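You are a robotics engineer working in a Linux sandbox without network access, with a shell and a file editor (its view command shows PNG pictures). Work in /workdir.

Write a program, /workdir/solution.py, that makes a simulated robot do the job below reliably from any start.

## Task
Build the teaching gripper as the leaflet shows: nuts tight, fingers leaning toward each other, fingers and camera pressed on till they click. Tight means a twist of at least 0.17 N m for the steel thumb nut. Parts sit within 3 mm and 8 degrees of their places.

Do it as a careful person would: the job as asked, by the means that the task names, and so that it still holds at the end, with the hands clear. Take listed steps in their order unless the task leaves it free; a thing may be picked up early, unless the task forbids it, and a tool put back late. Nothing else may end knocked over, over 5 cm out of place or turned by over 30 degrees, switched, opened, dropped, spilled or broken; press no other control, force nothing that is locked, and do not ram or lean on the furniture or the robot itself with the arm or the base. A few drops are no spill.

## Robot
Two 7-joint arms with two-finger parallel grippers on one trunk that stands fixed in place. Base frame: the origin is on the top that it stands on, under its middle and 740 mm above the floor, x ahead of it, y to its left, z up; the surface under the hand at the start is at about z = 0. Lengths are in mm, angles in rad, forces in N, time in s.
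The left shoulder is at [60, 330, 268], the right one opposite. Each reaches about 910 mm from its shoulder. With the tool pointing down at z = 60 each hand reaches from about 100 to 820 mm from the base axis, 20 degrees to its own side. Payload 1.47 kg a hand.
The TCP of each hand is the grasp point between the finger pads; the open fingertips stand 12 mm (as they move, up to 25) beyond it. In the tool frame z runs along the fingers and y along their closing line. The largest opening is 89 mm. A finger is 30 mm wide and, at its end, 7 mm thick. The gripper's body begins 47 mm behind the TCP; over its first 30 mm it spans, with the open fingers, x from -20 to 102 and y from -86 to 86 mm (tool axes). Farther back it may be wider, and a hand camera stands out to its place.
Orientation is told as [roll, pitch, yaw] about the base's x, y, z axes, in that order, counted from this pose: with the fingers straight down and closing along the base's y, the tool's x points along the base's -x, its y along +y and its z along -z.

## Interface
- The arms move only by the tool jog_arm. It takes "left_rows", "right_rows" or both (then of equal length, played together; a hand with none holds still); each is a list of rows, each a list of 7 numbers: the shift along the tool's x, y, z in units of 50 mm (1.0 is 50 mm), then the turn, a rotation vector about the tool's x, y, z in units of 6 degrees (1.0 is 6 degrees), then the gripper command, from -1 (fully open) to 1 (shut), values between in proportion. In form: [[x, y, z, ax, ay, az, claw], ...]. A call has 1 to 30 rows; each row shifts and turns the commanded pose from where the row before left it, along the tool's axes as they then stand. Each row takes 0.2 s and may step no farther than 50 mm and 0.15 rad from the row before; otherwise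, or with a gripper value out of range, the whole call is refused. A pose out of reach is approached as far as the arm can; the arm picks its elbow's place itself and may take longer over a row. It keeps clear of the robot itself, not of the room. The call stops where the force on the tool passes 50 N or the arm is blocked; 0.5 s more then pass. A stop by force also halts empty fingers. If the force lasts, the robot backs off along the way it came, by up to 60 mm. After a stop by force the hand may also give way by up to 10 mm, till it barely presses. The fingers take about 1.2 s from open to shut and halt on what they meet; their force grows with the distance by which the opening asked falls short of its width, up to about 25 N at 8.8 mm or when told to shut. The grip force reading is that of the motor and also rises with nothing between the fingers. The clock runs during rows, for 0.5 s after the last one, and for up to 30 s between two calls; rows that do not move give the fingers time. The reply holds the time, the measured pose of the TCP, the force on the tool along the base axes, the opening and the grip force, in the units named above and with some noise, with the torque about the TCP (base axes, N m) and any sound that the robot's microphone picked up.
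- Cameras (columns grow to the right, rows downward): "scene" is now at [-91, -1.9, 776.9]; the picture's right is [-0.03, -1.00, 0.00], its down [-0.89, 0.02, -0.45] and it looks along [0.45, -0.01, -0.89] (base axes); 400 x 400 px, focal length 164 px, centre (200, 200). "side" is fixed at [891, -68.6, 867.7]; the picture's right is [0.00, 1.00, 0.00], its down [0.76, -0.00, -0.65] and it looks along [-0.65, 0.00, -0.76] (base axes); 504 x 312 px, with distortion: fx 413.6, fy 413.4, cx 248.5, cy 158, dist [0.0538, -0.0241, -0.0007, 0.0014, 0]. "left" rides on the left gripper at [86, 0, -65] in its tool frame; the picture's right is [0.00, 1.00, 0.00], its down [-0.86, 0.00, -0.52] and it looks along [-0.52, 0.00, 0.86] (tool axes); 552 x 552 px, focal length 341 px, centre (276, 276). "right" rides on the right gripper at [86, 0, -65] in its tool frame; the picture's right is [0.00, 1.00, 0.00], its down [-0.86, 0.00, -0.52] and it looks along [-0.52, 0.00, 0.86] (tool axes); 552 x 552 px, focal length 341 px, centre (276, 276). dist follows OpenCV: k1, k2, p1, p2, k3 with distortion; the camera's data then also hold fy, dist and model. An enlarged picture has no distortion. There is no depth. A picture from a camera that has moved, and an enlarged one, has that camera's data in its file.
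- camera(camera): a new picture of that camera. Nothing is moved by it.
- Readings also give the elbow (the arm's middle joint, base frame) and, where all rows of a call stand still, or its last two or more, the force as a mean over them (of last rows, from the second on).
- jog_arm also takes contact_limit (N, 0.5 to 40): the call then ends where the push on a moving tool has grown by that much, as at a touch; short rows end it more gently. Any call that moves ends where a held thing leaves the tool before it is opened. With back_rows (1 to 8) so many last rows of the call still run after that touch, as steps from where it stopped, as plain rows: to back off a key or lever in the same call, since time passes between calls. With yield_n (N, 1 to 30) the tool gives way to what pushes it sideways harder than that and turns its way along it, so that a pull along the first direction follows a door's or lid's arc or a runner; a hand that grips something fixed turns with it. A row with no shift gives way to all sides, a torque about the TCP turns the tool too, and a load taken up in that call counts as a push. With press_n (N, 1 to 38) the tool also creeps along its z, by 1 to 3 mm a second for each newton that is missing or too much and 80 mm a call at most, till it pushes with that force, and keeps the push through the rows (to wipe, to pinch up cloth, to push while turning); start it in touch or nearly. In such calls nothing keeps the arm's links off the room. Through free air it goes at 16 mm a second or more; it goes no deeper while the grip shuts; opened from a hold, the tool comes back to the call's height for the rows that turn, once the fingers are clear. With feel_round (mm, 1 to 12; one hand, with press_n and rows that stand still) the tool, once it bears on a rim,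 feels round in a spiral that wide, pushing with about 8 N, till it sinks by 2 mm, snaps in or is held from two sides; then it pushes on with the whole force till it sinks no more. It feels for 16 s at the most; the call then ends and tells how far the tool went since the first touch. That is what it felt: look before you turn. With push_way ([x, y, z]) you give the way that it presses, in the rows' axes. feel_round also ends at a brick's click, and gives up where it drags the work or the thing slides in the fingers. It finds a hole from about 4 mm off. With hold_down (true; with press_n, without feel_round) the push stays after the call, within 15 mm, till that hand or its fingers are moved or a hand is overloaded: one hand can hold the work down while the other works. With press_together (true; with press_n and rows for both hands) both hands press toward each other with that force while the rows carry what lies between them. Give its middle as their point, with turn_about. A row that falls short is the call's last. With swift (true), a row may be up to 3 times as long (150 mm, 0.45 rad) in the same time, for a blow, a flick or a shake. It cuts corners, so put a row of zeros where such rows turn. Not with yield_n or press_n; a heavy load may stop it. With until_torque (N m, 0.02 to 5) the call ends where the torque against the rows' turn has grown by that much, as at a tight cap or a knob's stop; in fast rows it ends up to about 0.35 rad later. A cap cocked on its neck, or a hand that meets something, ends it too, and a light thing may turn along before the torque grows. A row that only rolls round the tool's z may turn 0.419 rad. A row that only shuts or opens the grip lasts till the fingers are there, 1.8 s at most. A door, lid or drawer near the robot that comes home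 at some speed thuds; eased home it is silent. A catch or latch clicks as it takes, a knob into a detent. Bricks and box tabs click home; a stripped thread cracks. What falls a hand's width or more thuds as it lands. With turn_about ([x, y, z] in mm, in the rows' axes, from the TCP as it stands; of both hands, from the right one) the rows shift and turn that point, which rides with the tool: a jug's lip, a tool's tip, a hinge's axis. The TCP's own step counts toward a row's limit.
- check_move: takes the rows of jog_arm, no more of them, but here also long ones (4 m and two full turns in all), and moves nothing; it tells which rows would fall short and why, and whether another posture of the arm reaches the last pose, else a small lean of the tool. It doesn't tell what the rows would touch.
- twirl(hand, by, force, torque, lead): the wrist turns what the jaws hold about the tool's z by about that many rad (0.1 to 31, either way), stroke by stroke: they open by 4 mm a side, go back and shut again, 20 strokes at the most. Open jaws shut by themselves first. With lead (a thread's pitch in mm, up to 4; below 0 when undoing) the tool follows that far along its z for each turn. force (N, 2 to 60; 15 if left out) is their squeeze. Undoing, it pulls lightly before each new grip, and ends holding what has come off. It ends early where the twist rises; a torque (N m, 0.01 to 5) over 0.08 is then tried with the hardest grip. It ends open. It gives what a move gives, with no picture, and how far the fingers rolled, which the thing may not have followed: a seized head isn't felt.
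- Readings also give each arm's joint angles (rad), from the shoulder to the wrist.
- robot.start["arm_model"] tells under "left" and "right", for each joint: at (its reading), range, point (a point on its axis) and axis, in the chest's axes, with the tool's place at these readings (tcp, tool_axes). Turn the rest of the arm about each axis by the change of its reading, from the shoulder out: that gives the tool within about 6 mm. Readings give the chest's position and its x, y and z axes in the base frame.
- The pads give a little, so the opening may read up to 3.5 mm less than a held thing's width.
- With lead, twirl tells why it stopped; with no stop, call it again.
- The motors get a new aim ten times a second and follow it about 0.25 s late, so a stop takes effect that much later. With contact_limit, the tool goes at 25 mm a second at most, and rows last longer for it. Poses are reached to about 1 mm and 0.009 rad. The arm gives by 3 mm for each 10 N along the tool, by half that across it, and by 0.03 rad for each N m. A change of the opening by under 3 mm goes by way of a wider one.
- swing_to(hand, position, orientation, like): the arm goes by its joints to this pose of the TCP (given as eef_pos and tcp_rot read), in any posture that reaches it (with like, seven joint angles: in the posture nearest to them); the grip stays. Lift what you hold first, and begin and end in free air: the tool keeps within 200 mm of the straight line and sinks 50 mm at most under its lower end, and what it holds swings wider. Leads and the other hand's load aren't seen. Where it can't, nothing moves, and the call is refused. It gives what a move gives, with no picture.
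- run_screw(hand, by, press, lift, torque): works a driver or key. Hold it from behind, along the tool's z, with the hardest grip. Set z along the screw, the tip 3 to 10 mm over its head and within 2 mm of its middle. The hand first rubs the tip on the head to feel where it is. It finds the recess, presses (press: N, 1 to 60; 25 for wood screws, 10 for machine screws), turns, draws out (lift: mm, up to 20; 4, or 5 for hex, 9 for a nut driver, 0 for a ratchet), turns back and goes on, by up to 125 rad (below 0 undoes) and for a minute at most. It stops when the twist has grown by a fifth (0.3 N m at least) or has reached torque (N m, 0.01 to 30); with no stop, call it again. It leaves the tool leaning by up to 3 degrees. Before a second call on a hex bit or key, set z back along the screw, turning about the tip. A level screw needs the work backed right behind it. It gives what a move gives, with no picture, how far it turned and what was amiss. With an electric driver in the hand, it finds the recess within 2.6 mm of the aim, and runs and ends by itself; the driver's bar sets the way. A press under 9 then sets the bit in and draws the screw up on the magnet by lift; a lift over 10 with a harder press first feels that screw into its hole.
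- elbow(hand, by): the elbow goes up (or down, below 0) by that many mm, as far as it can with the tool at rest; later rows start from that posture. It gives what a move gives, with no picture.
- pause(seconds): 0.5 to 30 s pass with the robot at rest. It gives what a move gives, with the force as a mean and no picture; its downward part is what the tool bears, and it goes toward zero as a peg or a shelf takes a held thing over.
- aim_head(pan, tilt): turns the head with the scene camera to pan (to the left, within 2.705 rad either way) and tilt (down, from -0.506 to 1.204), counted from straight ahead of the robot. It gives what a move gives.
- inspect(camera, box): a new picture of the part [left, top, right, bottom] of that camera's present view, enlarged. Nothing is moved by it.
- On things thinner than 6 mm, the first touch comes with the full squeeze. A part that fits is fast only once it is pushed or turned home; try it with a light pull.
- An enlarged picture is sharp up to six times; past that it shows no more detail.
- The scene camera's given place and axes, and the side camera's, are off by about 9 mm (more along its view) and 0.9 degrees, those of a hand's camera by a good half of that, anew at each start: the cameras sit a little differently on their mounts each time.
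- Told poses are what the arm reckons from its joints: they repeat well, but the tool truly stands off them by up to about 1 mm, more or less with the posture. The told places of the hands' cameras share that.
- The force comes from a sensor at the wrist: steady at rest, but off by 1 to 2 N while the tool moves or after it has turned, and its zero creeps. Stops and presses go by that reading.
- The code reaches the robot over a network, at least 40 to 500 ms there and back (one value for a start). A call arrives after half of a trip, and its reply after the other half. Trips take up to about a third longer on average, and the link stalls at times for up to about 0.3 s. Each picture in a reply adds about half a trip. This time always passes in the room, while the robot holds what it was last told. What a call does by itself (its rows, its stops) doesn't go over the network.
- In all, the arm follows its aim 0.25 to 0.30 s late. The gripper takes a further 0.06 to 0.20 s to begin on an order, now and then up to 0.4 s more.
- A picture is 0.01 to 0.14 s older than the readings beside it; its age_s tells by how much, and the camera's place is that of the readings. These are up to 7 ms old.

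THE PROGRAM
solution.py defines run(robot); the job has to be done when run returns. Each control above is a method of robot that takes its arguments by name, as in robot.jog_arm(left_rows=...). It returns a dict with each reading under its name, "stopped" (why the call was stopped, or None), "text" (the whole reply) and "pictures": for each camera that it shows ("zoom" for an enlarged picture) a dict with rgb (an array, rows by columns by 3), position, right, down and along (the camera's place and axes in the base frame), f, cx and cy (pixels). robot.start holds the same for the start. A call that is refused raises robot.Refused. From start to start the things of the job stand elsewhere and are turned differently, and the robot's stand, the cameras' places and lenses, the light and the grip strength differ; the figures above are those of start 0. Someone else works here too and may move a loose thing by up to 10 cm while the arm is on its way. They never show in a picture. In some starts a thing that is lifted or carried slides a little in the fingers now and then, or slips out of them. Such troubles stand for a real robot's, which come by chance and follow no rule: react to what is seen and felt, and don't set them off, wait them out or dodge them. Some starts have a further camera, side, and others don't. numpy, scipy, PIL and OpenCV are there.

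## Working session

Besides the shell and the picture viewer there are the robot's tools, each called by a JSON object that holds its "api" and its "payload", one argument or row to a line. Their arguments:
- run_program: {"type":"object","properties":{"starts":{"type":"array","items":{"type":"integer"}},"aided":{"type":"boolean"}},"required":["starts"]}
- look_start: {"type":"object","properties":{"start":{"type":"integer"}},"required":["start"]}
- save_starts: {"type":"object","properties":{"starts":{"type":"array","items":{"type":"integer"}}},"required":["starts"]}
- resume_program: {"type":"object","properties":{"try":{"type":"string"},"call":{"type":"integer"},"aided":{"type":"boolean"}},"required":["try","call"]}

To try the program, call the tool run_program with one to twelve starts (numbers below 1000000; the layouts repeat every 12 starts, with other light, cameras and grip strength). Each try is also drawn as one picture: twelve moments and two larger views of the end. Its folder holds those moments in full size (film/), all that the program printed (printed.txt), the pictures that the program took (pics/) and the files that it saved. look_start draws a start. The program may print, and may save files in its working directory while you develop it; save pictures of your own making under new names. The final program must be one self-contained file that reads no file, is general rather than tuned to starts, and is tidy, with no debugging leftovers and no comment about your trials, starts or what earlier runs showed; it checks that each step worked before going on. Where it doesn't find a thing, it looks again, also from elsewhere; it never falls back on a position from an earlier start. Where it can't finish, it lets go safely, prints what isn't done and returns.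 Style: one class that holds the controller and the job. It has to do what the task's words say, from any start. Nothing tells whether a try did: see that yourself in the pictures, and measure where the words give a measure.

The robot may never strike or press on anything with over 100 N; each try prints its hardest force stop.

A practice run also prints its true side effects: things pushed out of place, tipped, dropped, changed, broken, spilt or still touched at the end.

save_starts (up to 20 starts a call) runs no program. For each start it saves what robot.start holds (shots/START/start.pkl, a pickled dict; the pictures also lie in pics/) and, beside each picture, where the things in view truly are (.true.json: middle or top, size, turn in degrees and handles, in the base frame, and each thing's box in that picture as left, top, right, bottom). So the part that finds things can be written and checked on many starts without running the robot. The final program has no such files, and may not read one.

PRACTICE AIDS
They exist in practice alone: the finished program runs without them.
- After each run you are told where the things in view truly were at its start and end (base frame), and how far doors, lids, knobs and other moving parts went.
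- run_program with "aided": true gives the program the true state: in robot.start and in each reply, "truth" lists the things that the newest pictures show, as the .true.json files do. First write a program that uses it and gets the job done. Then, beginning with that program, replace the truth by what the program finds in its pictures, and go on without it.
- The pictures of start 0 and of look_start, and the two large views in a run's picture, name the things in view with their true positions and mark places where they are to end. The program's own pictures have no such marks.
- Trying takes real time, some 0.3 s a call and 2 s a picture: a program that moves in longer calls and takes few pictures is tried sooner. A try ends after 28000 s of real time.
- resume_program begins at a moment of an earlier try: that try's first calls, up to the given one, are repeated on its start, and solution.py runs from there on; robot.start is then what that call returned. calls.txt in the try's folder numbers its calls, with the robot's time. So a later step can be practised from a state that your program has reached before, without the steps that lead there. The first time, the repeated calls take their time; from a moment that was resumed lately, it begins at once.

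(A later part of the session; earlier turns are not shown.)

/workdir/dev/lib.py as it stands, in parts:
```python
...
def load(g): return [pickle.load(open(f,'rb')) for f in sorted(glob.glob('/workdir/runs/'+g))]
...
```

```bash
cd /workdir; python - <<'E'
import glob,json,numpy as np,os
from PIL import Image,ImageDraw
fs=sorted(glob.glob('runs/026_start105/pics/*.png'),key=lambda f:int(os.path.basename(f).split('_')[0]))
j=json.load(open(fs[8][:-4]+'.json'));print(j)
out=[]
for f in fs:
    try:j=json.load(open(f[:-4]+'.json'))
    except: continue
    def g(*k):
        for a in k:
            if a in j: return np.array(j[a],float)
    p=g('position');r=g('right');d=g('down');a=g('along');F=g('f','fx');
    if p is None or a is None: continue
    v=np.array([140,275,15])-p
    z=v@a
    if z<30: continue
    u=F*(v@r)/z+j['cx'];w=F*(v@d)/z+j['cy']
    im=Image.open(f)
    if 20<u<im.width-20 and 20<w<im.height-20: out.append((f,float(u),float(w),float(F/z)))
print(len(out));print([(os.path.basename(o[0])[:-4],round(o[3],1)) for o in out])
E
```

```text
{'position': [461.4, 61.7, 242.9], 'right': [0.4202, -0.9074, 0.0021], 'down': [-0.6297, -0.2899, 0.7206], 'along': [-0.6533, -0.3042, -0.6933], 'f': 340.8, 'cx': 276.0, 'cy': 276.0, 'age_s': 0.092}
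147
[('000_scene', 0.2), ('000_side', 0.3), ('012_scene', 0.2), ('013_zoom', 0.6), ('020_right', 1.1), ('024_right', 0.9), ('052_zoom', 1.1), ('076_left', 0.7), ('079_left', 0.8), ('087_left', 0.9), ('098_left', 1.1), ('124_left', 1.0), ('155_left', 1.2), ('159_zoom', 2.9), ('163_left', 1.2), ('166_left', 1.1), ('167_zoom', 1.4), ('170_left', 1.2), ('171_zoom', 1.5), ('176_left', 1.1), ('177_zoom', 1.4), ('183_zoom', 1.1), ('209_left', 1.1), ('210_zoom', 1.5), ('216_left', 1.0), ('217_zoom', 1.3), ('220_left', 1.0), ('221_zoom', 1.3), ('224_left', 1.0), ('225_zoom', 1.3), ('245_left', 1.4), ('246_zoom', 1.8), ('250_left', 0.9), ('251_zoom', 1.1), ('254_left', 0.9), ('268_left', 0.9), ('269_zoom', 1.1), ('278_left', 0.8), ('279_zoom', 1.0), ('293_right', 0.6), ('294_zoom', 0.7), ('306_right', 0.5), ('311_right', 0.4), ('325_right', 0.6), ('326_zoom', 0.7), ('362_right', 0.4), ('369_zoom', 1.1), ('394_left', 1.1), ('395_zoom', 1.5), ('400_left', 1.0), ('401_zoom', 1.3), ('404_left', 1.0), ('405_zoom', 1.3), ('408_left', 1.0), ('409_zoom', 1.3), ('414_left', 1.1), ('415_zoom', 1.5), ('420_left', 1.8), ('421_zoom', 2.3), ('424_left', 0.9), ('439_left', 0.9), ('440_zoom', 1.1), ('448_left', 0.8), ('449_zoom', 1.0), ('462_right', 0.6), ('463_zoom', 0.7), ('473_right', 0.5), ('477_right', 0.4), ('490_right', 0.6), ('491_zoom', 0.7), ('521_right', 0.5), ('525_right', 0.4), ('531_zoom', 1.1), ('541_left', 0.8), ('542_zoom', 1.0), ('550_left', 0.7), ('551_zoom', 0.9), ('555_left', 1.1), ('556_zoom', 1.4), ('559_left', 1.0), ('560_zoom', 1.3), ('564_left', 1.4), ('565_zoom', 1.9), ('568_left', 1.0), ('569_zoom', 1.3), ('574_left', 1.5), ('575_zoom', 1.9), ('578_left', 1.0), ('579_zoom', 1.3), ('582_left', 0.9), ('596_left', 0.9), ('597_zoom', 1.2), ('605_left', 0.8), ('606_zoom', 1.0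), ('619_right', 0.5), ('620_zoom', 0.7), ('628_right', 0.5), ('664_right', 0.4), ('675_zoom', 1.1), ('700_left', 1.0), ('701_zoom', 1.3), ('705_left', 1.3), ('706_zoom', 1.7), ('709_left', 1.0), ('710_zoom', 1.3), ('713_left', 1.0), ('714_zoom', 1.2), ('717_left', 1.5), ('718_zoom', 1.9), ('721_left', 1.0), ('722_zoom', 1.3), ('726_left', 0.9), ('739_left', 0.9), ('740_zoom', 1.2), ('748_left', 0.8), ('749_zoom', 1.0), ('763_right', 0.6), ('764_zoom', 0.7), ('775_right', 0.4), ('790_right', 0.6), ('825_right', 0.5), ('829_right', 0.4), ('836_zoom', 1.1), ('860_left', 1.2), ('861_zoom', 1.5), ('866_left', 1.0), ('867_zoom', 1.2), ('871_left', 1.0), ('872_zoom', 1.3), ('875_left', 1.0), ('876_zoom', 1.3), ('880_left', 1.2), ('881_zoom', 1.5), ('886_left', 1.8), ('887_zoom', 2.4), ('890_left', 0.9), ('905_left', 0.9), ('906_zoom', 1.1), ('914_left', 0.8), ('915_zoom', 1.0), ('927_right', 0.5), ('928_zoom', 0.7), ('937_right', 0.5), ('941_right', 0.4), ('954_right', 0.6), ('955_zoom', 0.7), ('990_right', 0.4)]
```

```bash
cd /workdir/dev; wc -l p*.py; grep -n "def " p5*.py p6*.py
```

```text
  179 p1_geo.py
  192 p2_shapes.py
  419 p3_vis.py
  140 p4_arm.py
  147 p5_plan.py
  818 p6_job.py
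   35 pfit.py
 1930 total
p5_plan.py:28:def skin_of(bodies, around=None, reach=0.0):
p5_plan.py:35:def hand_clearance(T, opening, points):
p5_plan.py:46:def grasps_of(kind):
p5_plan.py:64:def hold_finder(arm, kind, poses, bodies):
p5_plan.py:69:    def best_hold(grasp, limit):
p5_plan.py:90:def plan_move(arms, kind, start, goals, bodies, limit):
p5_plan.py:107:def handy_poses(arm, kind, spot, stance, bodies):
p5_plan.py:114:    def leaning_cost(way):
p5_plan.py:121:def pinch_point(shape, T, width):
p5_plan.py:128:def way_out(body, T, width, points):
p5_plan.py:133:    def room(shift):
p6_job.py:26:def camera_pose(picture):
p6_job.py:32:def body_of(thing):
p6_job.py:36:def middle_of(thing):
p6_job.py:43:    def __init__(self, robot):
p6_job.py:71:    def told(self, hand=None):
p6_job.py:78:    def opening(self):
p6_job.py:81:    def joints(self, hand=None):
p6_job.py:84:    def assembly(self):
p6_job.py:90:    def bodies(self, but=None):
p6_job.py:95:    def own_bodies(self):
p6_job.py:99:    def seat(self, step, slide=None):
p6_job.py:104:    def call(self, control, **arguments):
p6_job.py:114:    def play(self, rows, control="jog_arm", **options):
p6_job.py:118:    def rows_through(self, goals, step=np.inf, turn=np.inf):
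p6_job.py:129:    def reaches(self, *goals):
p6_job.py:133:    def jog(self, *goals, step=20.0, **options):
p6_job.py:143:    def settle(self, goal):
p6_job.py:153:    def set_opening(self, opening):
p6_job.py:157:    def room_along(self, path, points):
p6_job.py:168:    def ways_up(self, T, posture, height, margin, points):
p6_job.py:179:    def route(self, goal, posture, floor, wary):
p6_job.py:195:    def swing(self, goal, posture):
p6_job.py:201:    def is_at(self, goal, within=4.0):
p6_job.py:204:    def travel(self, goal, toward=None):
p6_job.py:229:    def raise_elbow(self):
p6_job.py:239:    def park(self):
p6_job.py:245:    def use(self, hand):
p6_job.py:254:    def look(self, camera=None, at=None, size=0.0):
p6_job.py:269:    def looking_at(self, point, reach, yaw, pitch):
p6_job.py:275:    def find_base(self):
p6_job.py:285:    def calibrate(self):
p6_job.py:312:    def prepare(self):
p6_job.py:341:    def survey(self):
p6_job.py:347:    def review(self, view, doubted=None):
p6_job.py:369:    def note(self, thing):
p6_job.py:375:    def others(self, thing):
p6_job.py:378:    def missing(self, kind):
p6_job.py:383:    def nearest(self, kind, point, reach=np.inf):
p6_job.py:384:        def away(thing):
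p6_job.py:390:    def face(self, thing, reach, toward=None, unlike=()):
p6_job.py:411:    def look_about(self, kind, point):
p6_job.py:424:    def examine(self, thing):
p6_job.py:437:    def search(self, kind, near=None):
p6_job.py:455:    def free_spot(self, thing, hand):
p6_job.py:465:    def plan(self, thing, step, hands):
p6_job.py:486:    def fetch(self, step, attempt):
p6_job.py:512:    def urgency(self, thing):
p6_job.py:516:    def pick(self, thing, plan, wide):
p6_job.py:558:    def lost_load(self):
p6_job.py:561:    def still_holds(self):
p6_job.py:572:    def let_go(self):
p6_job.py:577:    def set_down(self, wanted):
p6_job.py:597:    def put_back(self):
p6_job.py:605:    def fits_at(self, goal):
p6_job.py:610:    def measure_held(self):
p6_job.py:619:    def sight(self, step, view=None, height=0.0):
p6_job.py:634:    def measure_seat(self, step):
p6_job.py:645:    def place(self, step, plan):
p6_job.py:667:    def insert(self, step, goal):
p6_job.py:669:        def gap():
p6_job.py:672:        def lower():
p6_job.py:694:    def feel_round(self, gently):
p6_job.py:706:    def release(self, step, goal):
p6_job.py:714:    def confirm(self, step, height):
p6_job.py:727:    def racks_agree(self):
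p6_job.py:738:    def reach_round(self, T, opening):
p6_job.py:746:    def tighten(self, step):
p6_job.py:765:    def centre_fingers(self):
p6_job.py:783:    def bring(self, step, attempt):
p6_job.py:792:    def do_step(self, step):
p6_job.py:805:    def build(self):
p6_job.py:816:def run(robot):
```

```bash
cd /workdir; cat > dev/crops.py <<'E'
import sys,json,numpy as np,os
from PIL import Image,ImageDraw
run=sys.argv[1]; P=np.array(eval(sys.argv[2]),float); half=float(sys.argv[3]); names=sys.argv[4:]
W=320
sheet=Image.new('RGB',(W*4,W*((len(names)+3)//4)))
for i,n in enumerate(names):
    f=f'/workdir/runs/{run}/pics/{n}.png'; j=json.load(open(f[:-4]+'.json'))
    v=P-j['position'];z=v@j['along'];u=j['f']*(v@j['right'])/z+j['cx'];w=j['f']*(v@j['down'])/z+j['cy'];h=half*j['f']/z
    im=Image.open(f).convert('RGB').crop((int(u-h),int(w-h),int(u+h),int(w+h))).resize((W,W),Image.LANCZOS)
    ImageDraw.Draw(im).text((3,3),n,fill='cyan'); sheet.paste(im,(W*(i%4),W*(i//4)))
sheet.save('/workdir/pics/a.png')
E
python dev/crops.py 026_start105 '[140,275,15]' 110 098_left 124_left 155_left 163_left 167_zoom 171_zoom 177_zoom 183_zoom 210_zoom 246_zoom 421_zoom 565_zoom
```

```text
(no output)
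```

View /workdir/pics/a.png

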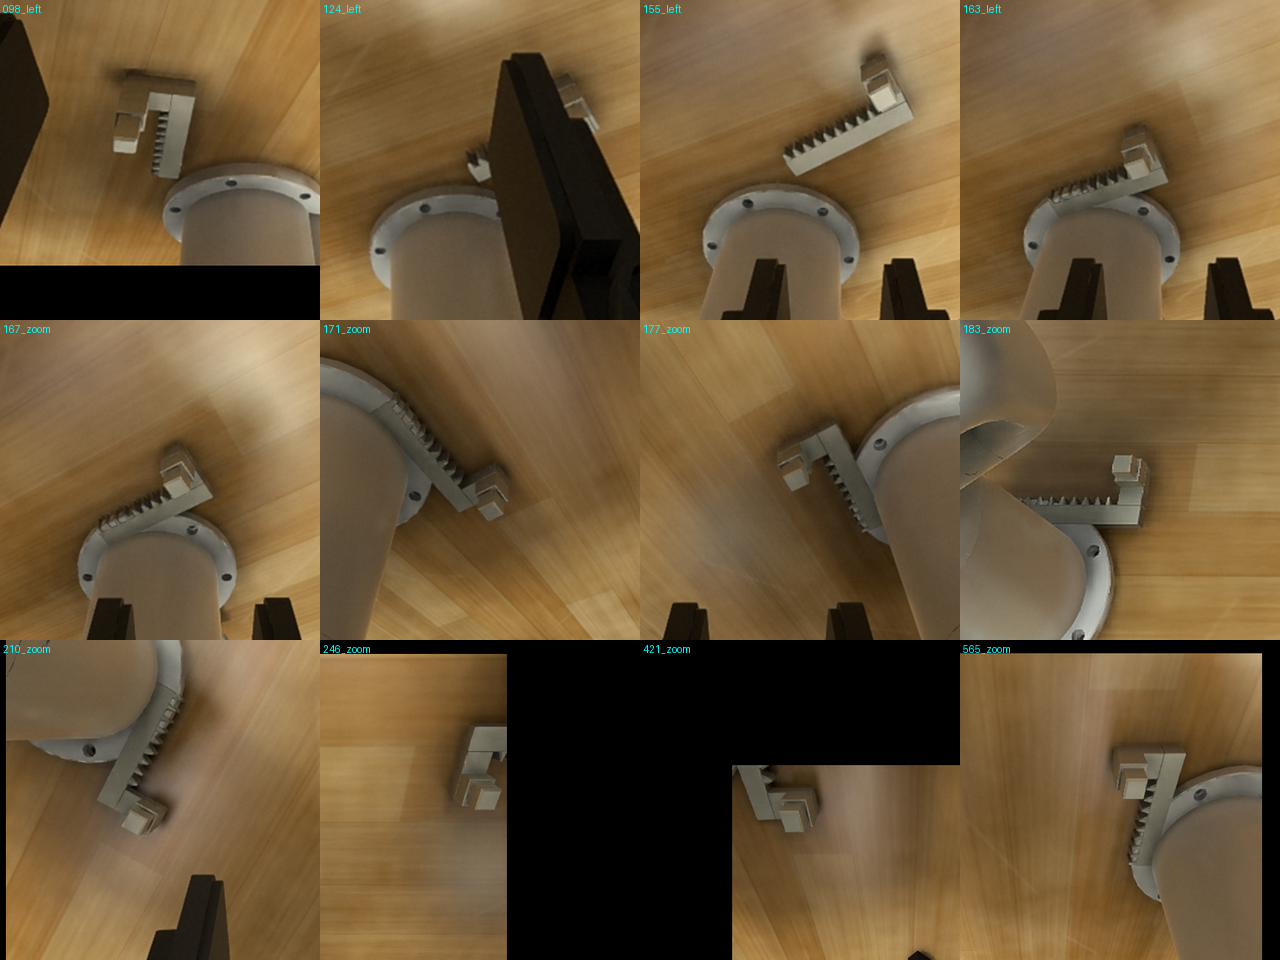

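```bash
cd /workdir/dev; sed -n 1,113p p6_job.py; sed -n 250,600p p6_job.py
```

```text
# ---------------------------------------------------------------- the job

Thing = namedtuple("Thing", "kind pose")

# A step puts a part on a support, at a seat given in the base's frame. entry is how high above the seat
# the part first meets its support, and rest how high above the seat it stops when it is lowered.
# motion is the step that the seat takes for each mm that the racks slide outward.
Step = namedtuple("Step", "name kind support seat entry rest motion", defaults=[0.0, np.zeros(6)])
RACKS = [(1, pose(y=-50), -np.eye(6)[1]), (2, pose(y=50, yaw=np.pi), np.eye(6)[1])]
STEPS = [
    Step("pinion", "pinion", "base", pose(), 12.5, motion=np.eye(6)[5] / PITCH_RADIUS),
    *[Step(f"rack {n}", "rack", "base", T, 12, motion=way) for n, T, way in RACKS],
    *[Step(f"spacer {n}", "spacer", "base", pose(x, y), 30.3) for n, (x, y) in enumerate(STUDS, 1)],
    Step("cover", "cover", "base", pose(z=13), 27),
    *[Step(f"nut {n}", "nut", "base", pose(x, y, 18), 12.3, 6.3) for n, (x, y) in enumerate(STUDS, 1)],
    *[Step(f"finger {n}", "finger", f"rack {n}", T @ pose(z=26), 14.5, motion=way) for n, T, way in RACKS],
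    *[Step(f"tip {n}", "tip", f"finger {n}", T @ pose(0, 13, 76), 18, motion=way) for n, T, way in RACKS],
    Step("camera", "camera", "base", pose(72.1), 8),
]
CLICKING = ("finger", "camera")
LONG = ("rack", "cover")    # a firm push on their ends would turn these in the jaws
SIDES = {"left": 1, "right": -1}
TWISTED = 1.7               # past this angle of the third joint, only a swing brings the shoulder back


def camera_pose(picture):
    T = pose(*picture["position"])
    T[:3, :3] = Rotation.from_matrix(np.c_[picture["right"], picture["down"], picture["along"]]).as_matrix()
    return T


def body_of(thing):
    return SHAPES[thing.kind], thing.pose


def middle_of(thing):
    return apply(thing.pose, SHAPES[thing.kind].middle)


class Builder:
    """Controls the robot and builds the teaching gripper, with one hand at work at a time."""

    def __init__(self, robot):
        self.robot = robot
        self.state = dict(robot.start)
        chest = pose(*self.state["chest position"])
        chest[:3, :3] = np.transpose(self.state["chest axes"])
        self.arms = {hand: make_arm(self.state["arm_model"][hand], chest) for hand in SIDES}
        self.offsets = dict.fromkeys(SIDES, np.zeros(7))    # how far the joints stand off their readings
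        self.mounts = {hand: inverse(self.told(hand)) @ camera_pose(self.state["pictures"][hand]) for hand in SIDES}
        self.mounts["scene"] = np.eye(4)
        self.lenses = dict(self.state["pictures"])
        self.hand = "left"
        self.aim = self.told()
        self.claws = dict.fromkeys(SIDES, -1.0)
        self.furniture = [(POLE, pose())] + [(COLUMN, pose(*arm.points[0, :2])) for arm in self.arms.values()]
        self.bases = {}     # the base's pose as each arm reckons it
        self.built = {}     # the steps whose parts are in their seats, by name
        self.slide = 0.0    # how far the racks stand outward of their places
        self.loose = []
        self.fallen = {}    # the kinds of part that may no longer stand upright, and where one of them fell
        self.first_seen = []            # the middles of the loose things before any was touched
        self.taken_from = pose()        # the pose in which the latest part was picked up
        self.put_at = np.zeros(3)       # the middle of the latest part that was put down
        self.heard = ""
        self.width = 0.0    # the held part's width between the jaws
        self.held = None    # the part in the working hand, in that hand's frame

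    # ------------------------------------------------------------ what is where

    def told(self, hand=None):
        """The hand's pose as the arm tells it, set right by the joints' offsets."""
        hand = hand or self.hand
        roll, pitch, yaw = self.state[f"{hand}_tcp_rot"]
        error = joint_slopes(self.arms[hand], self.joints(hand)) @ self.offsets[hand]
        return nudged(pose(*self.state[f"{hand}_eef_pos"], yaw, pitch, roll), error)

    def opening(self):
        return self.state[f"{self.hand}_opening"]

    def joints(self, hand=None):
        return np.array(self.state[f"{hand or self.hand}_joint angles"])

    def assembly(self):
        if not self.bases:
            return {}
        parts = {name: Thing(step.kind, self.seat(step)) for name, step in self.built.items()}
        return {"base": Thing("base", self.bases[self.hand]), **parts}

    def bodies(self, but=None):
        """All that stands about, but for one loose thing or one named part of the assembly."""
        things = [thing for name, thing in self.assembly().items() if name != but]
        return self.furniture + [body_of(thing) for thing in things + self.loose if thing is not but]

    def own_bodies(self):
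        T = self.told()
        return hand_bodies(T, self.opening()) + ([(SHAPES[self.held.kind], T @ self.held.pose)] if self.held else [])

    def seat(self, step, slide=None):
        return self.bases[self.hand] @ nudged(step.seat, step.motion * (self.slide if slide is None else slide))

    # ------------------------------------------------------------ moving

    def call(self, control, **arguments):
        """Works a control and takes in its readings. A call that is refused counts as stopped."""
        try:
            reply = getattr(self.robot, control)(**arguments)
        except self.robot.Refused:
            return {"stopped": "refused"}
        self.state.update(reply)
        self.heard += str(reply.get("heard", ""))
        return reply

        return hand == self.hand

    # ------------------------------------------------------------ looking

    def look(self, camera=None, at=None, size=0.0):
        """A view from the head's or the working hand's camera: all of it, or a field of this size about a point."""
        camera = camera or self.hand
        lens = self.lenses[camera]
        T = (camera_pose(lens) if camera == "scene" else self.told()) @ self.mounts[camera]
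        hand = [] if camera == "scene" else self.own_bodies()
        if at is None:
            return make_view(self.robot.camera(camera=camera)["pictures"][camera], T, hand)
        local, side = apply(inverse(T), at), len(lens["rgb"])
        width = int(np.clip(size * lens["f"] / local[2], side / 6, side))
        corner = np.array([lens["cx"], lens["cy"]]) + lens["f"] * local[:2] / local[2] - width / 2
        left, top = (int(value) for value in np.clip(corner, 0, side - width))
        reply = self.robot.inspect(camera=camera, box=[left, top, left + width, top + width])
        return make_view(reply["pictures"]["zoom"], T, hand)

    def looking_at(self, point, reach, yaw, pitch):
        """The hand's pose that has the point this far before its camera, clear above the jaws in the picture."""
        T = pose(yaw=yaw, pitch=pitch)
        T[:3, 3] = point - apply(T @ self.mounts[self.hand], reach * unit(np.array([0, -0.18, 1])))
        return T

    def find_base(self):
        """The head camera's view that shows the base, and the base's fit in it."""
        for x, y in ((450, 30), (300, 0), (350, 250), (350, -250)):
            view = self.look("scene", np.array([x, y, 50]), 780)
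            poses = [pose(x - 60, y, PLATE_HEIGHT, a * DEG) for a in range(-180, 180, 4)]
            fit = best_fit("base", view, poses, 110, [20, 20, 20, 0.005, 0.005, 0.1])
            if fit.score > 0.6:
                return view, fit
        return None, None

    def calibrate(self):
        """Measures the working hand's camera mount, its joints' offsets and the base's pose; gives the views used."""
        hand, sightings, shots = self.hand, [], []
        rough = pose(*self.bases[hand][:2, 3], PLATE_HEIGHT, yaw_of(self.bases[hand]))
        level = [50, 50, 0.4, 6e-4, 6e-4, 1]
        solve = functools.partial(fit_mount, sightings, self.mounts[hand], [6, 0.012], rough, level)
        for yaw, pitch in ((200, 21), (245, 10), (155, -15), (110, 0), (110, 35), (65, -15), (20, 21)):
            if not self.travel(self.looking_at(self.bases[hand][:3, 3], 240, SIDES[hand] * yaw * DEG, pitch * DEG)):
                continue
            view, slopes = self.look(), joint_slopes(self.arms[hand], self.joints())
            poses = [self.bases[hand] @ pose(z=z, yaw=a * DEG) for a in range(-4, 5, 2) for z in range(-12, 13, 6)]
            fit = best_fit("base", view, poses, 70, [10, 10, 10, 0.03, 0.03, 0.05])
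            if fit.score > 0.62:
                sightings.append(sighting(self.told(), slopes, view, fit, [0.2, 0.0015]))
                shots.append((self.told(), slopes, view))
                self.mounts[hand], self.bases[hand], _ = solve()
        if len(shots) < 3:
            return []
        for T, _, view in shots:
            view = view._replace(camera=T @ self.mounts[hand], hand=view.hand[1:])
            fit = fit_pose(jaws_shape(round(self.opening(), 1)), T, [view], [1, 1, 1.5, 0.003, 0.003, 0.003], 1.5)
            if fit.score > 0.5:
                sightings.append(sighting(T, None, view, fit, [0.15, 0.004]))
        self.mounts[hand], self.bases[hand], self.offsets[hand] = solve()
        return [view._replace(camera=nudged(T, slopes @ self.offsets[hand]) @ self.mounts[hand])
                for T, slopes, view in shots]

    def prepare(self):
        """Clears the head's view, finds the base and the leaflet, measures the cameras and finds the parts."""
        self.use("right")
        self.park()
        self.call("aim_head", pan=0.0, tilt=1.1)
        self.lenses["scene"] = self.robot.camera(camera="scene")["pictures"]["scene"]
        view, fit = self.find_base()
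        if fit is None:
            return False
        self.bases = dict.fromkeys(SIDES, pose(*fit.pose[:2, 3], PLATE_HEIGHT, yaw_of(fit.pose)))
        self.furniture.append((SHAPES["easel"], find_leaflet(view).pose))
        shots = []
        for hand in ("right", "left"):
            taken = self.use(hand) and self.calibrate()
            if not taken:
                return False
            shots += taken
            if hand == "right":
                seen = [sighting(view.camera, np.zeros((6, 7)), view, fit, [1, 0.002])]
                known = np.repeat([0.1, 0.001], 3)
                self.mounts["scene"] = fit_mount(seen, pose(), [12, 0.016], self.bases[hand], known)[0]
                view = view._replace(camera=view.camera @ self.mounts["scene"])
                self.furniture[-1] = SHAPES["easel"], find_leaflet(view).pose
                self.survey()
        for view in shots[::2]:
            self.review(view)
        self.first_seen = list(map(middle_of, self.loose))
        return True

    def survey(self):
        """Looks over the whole table with the head camera."""
        self.park()
        for x, y in itertools.product((190, 430), (260, 0, -260)):
            self.review(self.look("scene", np.array([x, y, 0]), 380))

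    def review(self, view, doubted=None):
        """Brings the loose things up to date with a view: moves, drops and adds them.

        A doubted thing has to be found afresh.
        """
        fixed = self.furniture + [body_of(thing) for thing in self.assembly().values()]
        shoulders = [(SHOULDER, pose(*arm.points[0, :2])) for arm in self.arms.values()]
        kept, eye = [], view.camera[:3, 3]
        for thing in self.others(doubted):
            fit = fit_pose(*body_of(thing), [view], RESTING, 3, self.bodies(but=thing))
            plain = (fit.seen > 0.7 and unit(eye - middle_of(thing))[2] > STEEP
                     and share_hidden(body_of(thing), eye, shoulders) < 0.1)
            if not plain:
                kept.append(thing)
            elif convincing(thing.kind, fit):
                kept.append(Thing(thing.kind, fit.pose))
        self.loose = kept
        stances = {kind: all_stances(kind) if kind in self.fallen and self.missing(kind) > 0 else upright_stances(kind)
                   for kind in {step.kind for step in STEPS if step.name not in self.built}}
        for kind, fit in find_parts(view, stances, fixed + list(map(body_of, kept))):
            self.note(Thing(kind, fit.pose))

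    def note(self, thing):
        """Adds a loose thing, in place of any that it overlaps."""
        points = skin_of([body_of(thing)])
        self.loose = [other for other in self.loose if distance([body_of(other)], points) > -3
                      and np.linalg.norm(middle_of(other) - middle_of(thing)) > 7] + [thing]

    def others(self, thing):
        return [other for other in self.loose if other is not thing]

    def missing(self, kind):
        """How many parts of this kind are neither built in nor known to lie about."""
        return (sum(step.kind == kind and step.name not in self.built for step in STEPS)
                - sum(thing.kind == kind for thing in self.loose))

    def nearest(self, kind, point, reach=np.inf):
        def away(thing):
            return np.linalg.norm(middle_of(thing) - point)

        things = [thing for thing in self.loose if thing.kind == kind and away(thing) < reach]
        return min(things, key=away, default=None)

    def face(self, thing, reach, toward=None, unlike=()):
        """Takes the hand's camera to where it sees a thing well, from another side than the given views."""
        arm, bodies, middle = self.arms[self.hand], self.bodies(but=thing), middle_of(thing)
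        points = skin_of(bodies, middle, 300)
        wanted, yaw = (self.joints(), 0) if toward is None else (best_posture(arm, toward)[0], yaw_of(toward))
        if wanted is None:
            return False
        poses = [self.looking_at(middle, reach, yaw + turn * DEG, pitch * DEG)
                 for turn in range(0, 360, 30) for pitch in (-35, -20, -8, 5, 20)]
        if toward is not None and thing.kind not in LONG:
            poses += [toward @ pose(z=z) for z in (130, 90)]
        options = []
        for T in poses:
            eye, (q, cost) = apply(T, self.mounts[self.hand][:3, 3]), best_posture(arm, T)
            if q is not None and hand_clearance(T, self.opening(), points) > 15:
                alike = max((unit(view.camera[:3, 3] - middle) @ unit(eye - middle) for view in unlike), default=0)
                cost += 15 * share_hidden(body_of(thing), eye, bodies) + 8 * max(alike, 0.4) ** 2
                cost += 20 * max(STEEP + 0.15 - unit(eye - middle)[2], 0)
                options.append((cost + 0.5 * np.abs(q - wanted).max() + 1.2 * tilt_of(T), T))
        return any(self.travel(T) for _, T in sorted(options, key=lambda option: option[0])[:8:2])

    def look_about(self, kind, point):
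        """Looks round a point from three sides for one more part of this kind, however it lies there."""
        missing, views = self.missing(kind), []
        while len(views) < 3 and self.face(Thing("spacer", pose(*point)), 290, unlike=views):
            self.review(self.look())
            if self.missing(kind) < missing:
                return True
            views.append(self.look(at=point, size=260 + 2 * radius_of(SHAPES[kind])))
        if len(views) < 2 or kind not in self.fallen:
            return False
        fits = find_tumbled(kind, views, self.furniture, self.bodies()[len(self.furniture):], point)
        return any(self.examine(Thing(kind, fit.pose)) for fit in fits[:2])

    def examine(self, thing):
        """Measures from three sides how a fallen thing lies; gives it anew, or None if it is not there."""
        shape, part, views = SHAPES[thing.kind], PARTS[thing.kind], []
        self.note(thing)
        while len(views) < 3 and self.face(thing, 170 + radius_of(shape), unlike=views):
            views.append(self.look(at=middle_of(thing), size=2 * radius_of(shape) + 40))
        self.loose = self.others(thing)
        fit = any_way_up(*thing, views, self.bodies()) if views else None
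        if fit is None or fit.score < min(part.score, part.close_score) - 0.06 or fit.seen < 0.4:
            return None
        self.note(Thing(thing.kind, fit.pose))
        return self.loose[-1]

    def search(self, kind, near=None):
        """Looks for a missing part where it was last, from the head, and then at one place after another."""
        missing = self.missing(kind)
        if any(self.look_about(kind, point) for point in (near, self.fallen.get(kind)) if point is not None):
            return True
        self.survey()
        x, y = self.bases[self.hand][:2, 3]
        for hand, side in SIDES.items():
            for point in ((x + 40, y + 50 * side, 70), (190, 350 * side, 0), (210, 140 * side, 0),
                          (430, 270 * side, 0), (330, 490 * side, 0)):
                if self.missing(kind) < missing:
                    return True
                self.use(hand)
                self.look_about(kind, point)
        return self.missing(kind) < missing

    # ------------------------------------------------------------ taking parts

    def free_spot(self, thing, hand):
        """The nearest place on the table with room all round for this thing and the hand."""
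        points = thinned(skin_of(self.bodies(but=thing))[:, :2], 8)
        spots = np.array(list(itertools.product(range(150, 481, 15), range(-480, 481, 15))), float)
        reach = np.linalg.norm(spots - self.arms[hand].points[0, :2], axis=1)
        spots = spots[(reach > 290) & (reach < 560)]
        room = np.array([np.linalg.norm(points - spot, axis=1).min() for spot in spots])
        shortage = np.maximum(radius_of(SHAPES[thing.kind]) + 55 - room, 0)
        return spots[(np.linalg.norm(spots - middle_of(thing)[:2], axis=1) + 12 * shortage).argmin()]

    def plan(self, thing, step, hands):
        """How to take a thing to its seat, or first to a free spot; and whether it goes to its seat.

        At the free spot it is stood up, or tipped part of the way up, or only laid down so that it can be.
        """
        bodies, arms = self.bodies(but=thing), {hand: self.arms[hand] for hand in hands}
        plan = direct = plan_move(arms, *thing, [self.seat(step)], bodies, 14)
        limit, up = plan.cost if plan else 24, (thing.pose @ symmetries(thing.kind))[:, 2, 2].max()
        detours = [(4.5, [laid_at(thing.kind, pose())]),
                   (8, [T for T in ways_to_lie(thing.kind) if T[2, 2] > up + 0.3])]
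        if np.linalg.norm(middle_of(thing) - self.put_at) > 30:
            detours.append((9 - 4 * up, [T for T in ways_to_lie(thing.kind) if abs(T[2, 2] - up) <= 0.3]))
        for (extra, stances), (hand, arm) in itertools.product(detours, arms.items()):
            if stances and limit > extra + 2:
                spot = self.free_spot(thing, hand)
                goals = [T for stance in stances for T in handy_poses(arm, thing.kind, spot, stance, bodies)]
                detour = plan_move({hand: arm}, *thing, goals, bodies, limit - extra)
                if detour:
                    plan, limit = detour, detour.cost + extra
        return plan, plan is direct

    def fetch(self, step, attempt):
        """Picks up a part for this step; gives the plan by which it is held, or None if it must be tried again."""
        things = sorted((thing for thing in self.loose if thing.kind == step.kind), key=self.urgency, reverse=True)
        thing = things[attempt % len(things)]
        plan, _ = self.plan(thing, step, SIDES)
        self.use(plan.hand if plan else "left" if middle_of(thing)[1] > 0 else "right")
        if not self.face(thing, 200 + radius_of(SHAPES[thing.kind]), plan.pick if plan else None):
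            self.arms[self.hand].barred.extend([plan.pick] if plan else [])
            return None
        wide, was = self.look(), middle_of(thing)
        self.review(wide, thing)
        found = self.nearest(step.kind, was, 40)
        untouched = found and any(np.linalg.norm(middle_of(found) - middle) < 4 for middle in self.first_seen)
        thing = self.examine(found or thing) if step.kind in self.fallen and not untouched else found
        if thing is None:
            if self.missing(step.kind) > 0:
                self.search(step.kind, was)
            return None
        plan, direct = self.plan(thing, step, [self.hand])
        if plan is None or not self.pick(thing, plan, wide):
            return None
        if direct:
            return plan
        self.set_down(plan.place @ inverse(plan.pick) @ thing.pose)
        return None

    def urgency(self, thing):
        """What lies on the assembly is taken first, and then what has most room round it."""
        return lowest(*body_of(thing)) + distance([body_of(thing)], skin_of(self.bodies(but=thing)))

    def pick(self, thing, plan, wide):
        shape, bodies, grasp = SHAPES[thing.kind], self.bodies(but=thing), plan.grasp
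        in_hand = inverse(plan.pick) @ thing.pose
        back = pose(z=max(55, apply(in_hand, shape.corners)[:, 2].max() + 45))
        if abs(self.opening() - grasp.opening) > 1:
            self.set_opening(grasp.opening)
        if not self.travel(plan.pick @ back, plan.pick):
            return False
        close = self.look(at=middle_of(thing), size=2 * radius_of(shape) + 50)
        stance = max((fit_pose(shape, thing.pose @ pose(y=along), [close, wide], RESTING, 1, bodies)
                      for along in (range(-12, 13, 2) if thing.kind in LONG else [0])), key=evidence).pose
        check = fit_pose(shape, stance, [close], RESTING, 2, bodies)
        if check.seen > 0.4 and check.score < PARTS[thing.kind].close_score - 0.06:
            return False
        if not PARTS[thing.kind].symmetry:
            stance = stance @ pose(yaw=yaw_of(inverse(stance) @ thing.pose))
        goal = stance @ inverse(in_hand)
        if self.jog(goal @ pose(z=back[2, 3] - 15)):
            self.jog(goal, step=5, contact_limit=8)
        if not self.is_at(goal, 3):
            self.arms[self.hand].barred.append(goal)
            self.jog(goal @ back)
            return False
        self.set_opening(0)
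        x, _, z = (inverse(self.told()) @ stance - in_hand)[:3, 3]
        self.held, self.width = Thing(thing.kind, pose(x, 0, z) @ in_hand), grasp.width
        if self.lost_load() or self.opening() > grasp.width + 3:
            self.let_go()
            return False
        self.loose, self.taken_from = self.others(thing), stance
        if thing.kind == "cover" and abs(stance[2, 3] - 16) < 3 and tilt_of(stance) < 0.03:
            self.furniture.append((SHAPES["stand"], stance))
        shift, lift = way_out((shape, stance), goal, grasp.width, skin_of(bodies, stance[:3, 3], 130))
        free = pose(*(shift + 2 * UP)) @ goal
        if self.jog(raised(goal, 2), free, pose(*lift) @ free, step=5, contact_limit=15) or self.lost_load():
            return self.still_holds()
        self.jog(goal, step=5, contact_limit=8)
        self.loose.append(thing)
        self.fallen.setdefault(thing.kind)
        self.let_go()
        return False

    def lost_load(self):
        return self.held is not None and self.opening() < self.width - 4

    def still_holds(self):
        """Tells whether the part is still between the jaws, and looks for it at once if it is not."""
        self.play(np.zeros((2, 6)))
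        if not self.lost_load():
            return True
        kind, (x, y, _) = self.held.kind, self.told()[:3, 3]
        self.let_go()
        self.fallen[kind] = x, y, 25
        self.search(kind)
        return False

    def let_go(self):
        self.held = None
        self.set_opening(max(self.opening(), self.width + 8))
        self.jog(self.aim @ pose(z=75), step=15)

    def set_down(self, wanted):
        """Puts the held part on the table in about this pose, or else where it came from."""
        for stance in (wanted, raised(self.taken_from, 9)):
            goal = stance @ inverse(self.held.pose)
            arrived = self.travel(raised(goal, 40), goal)
            if not self.still_holds():
                return
            if arrived:
                break
        self.measure_held()
        goal = stance @ inverse(self.held.pose)
        if arrived and self.fits_at(goal):
            self.jog(raised(goal, 15))
        *hand, part = [lowest(*body) for body in [(HAND_CAMERA, self.told()), *self.own_bodies()]]
        self.jog(raised(self.aim, -min(part + 4, min(hand) - 0.5)), step=2, contact_limit=3)
        self.loose.append(Thing(self.held.kind, self.told() @ self.held.pose))
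        self.put_at = middle_of(self.loose[-1])
        self.fallen.setdefault(self.held.kind)
        self.let_go()

    def put_back(self):
        """Puts the held part at a free spot, upright if the hand can."""
        (kind, in_hand), arm, bodies = self.held, self.arms[self.hand], self.bodies()
        spot = self.free_spot(Thing(kind, self.aim @ in_hand), self.hand)
```

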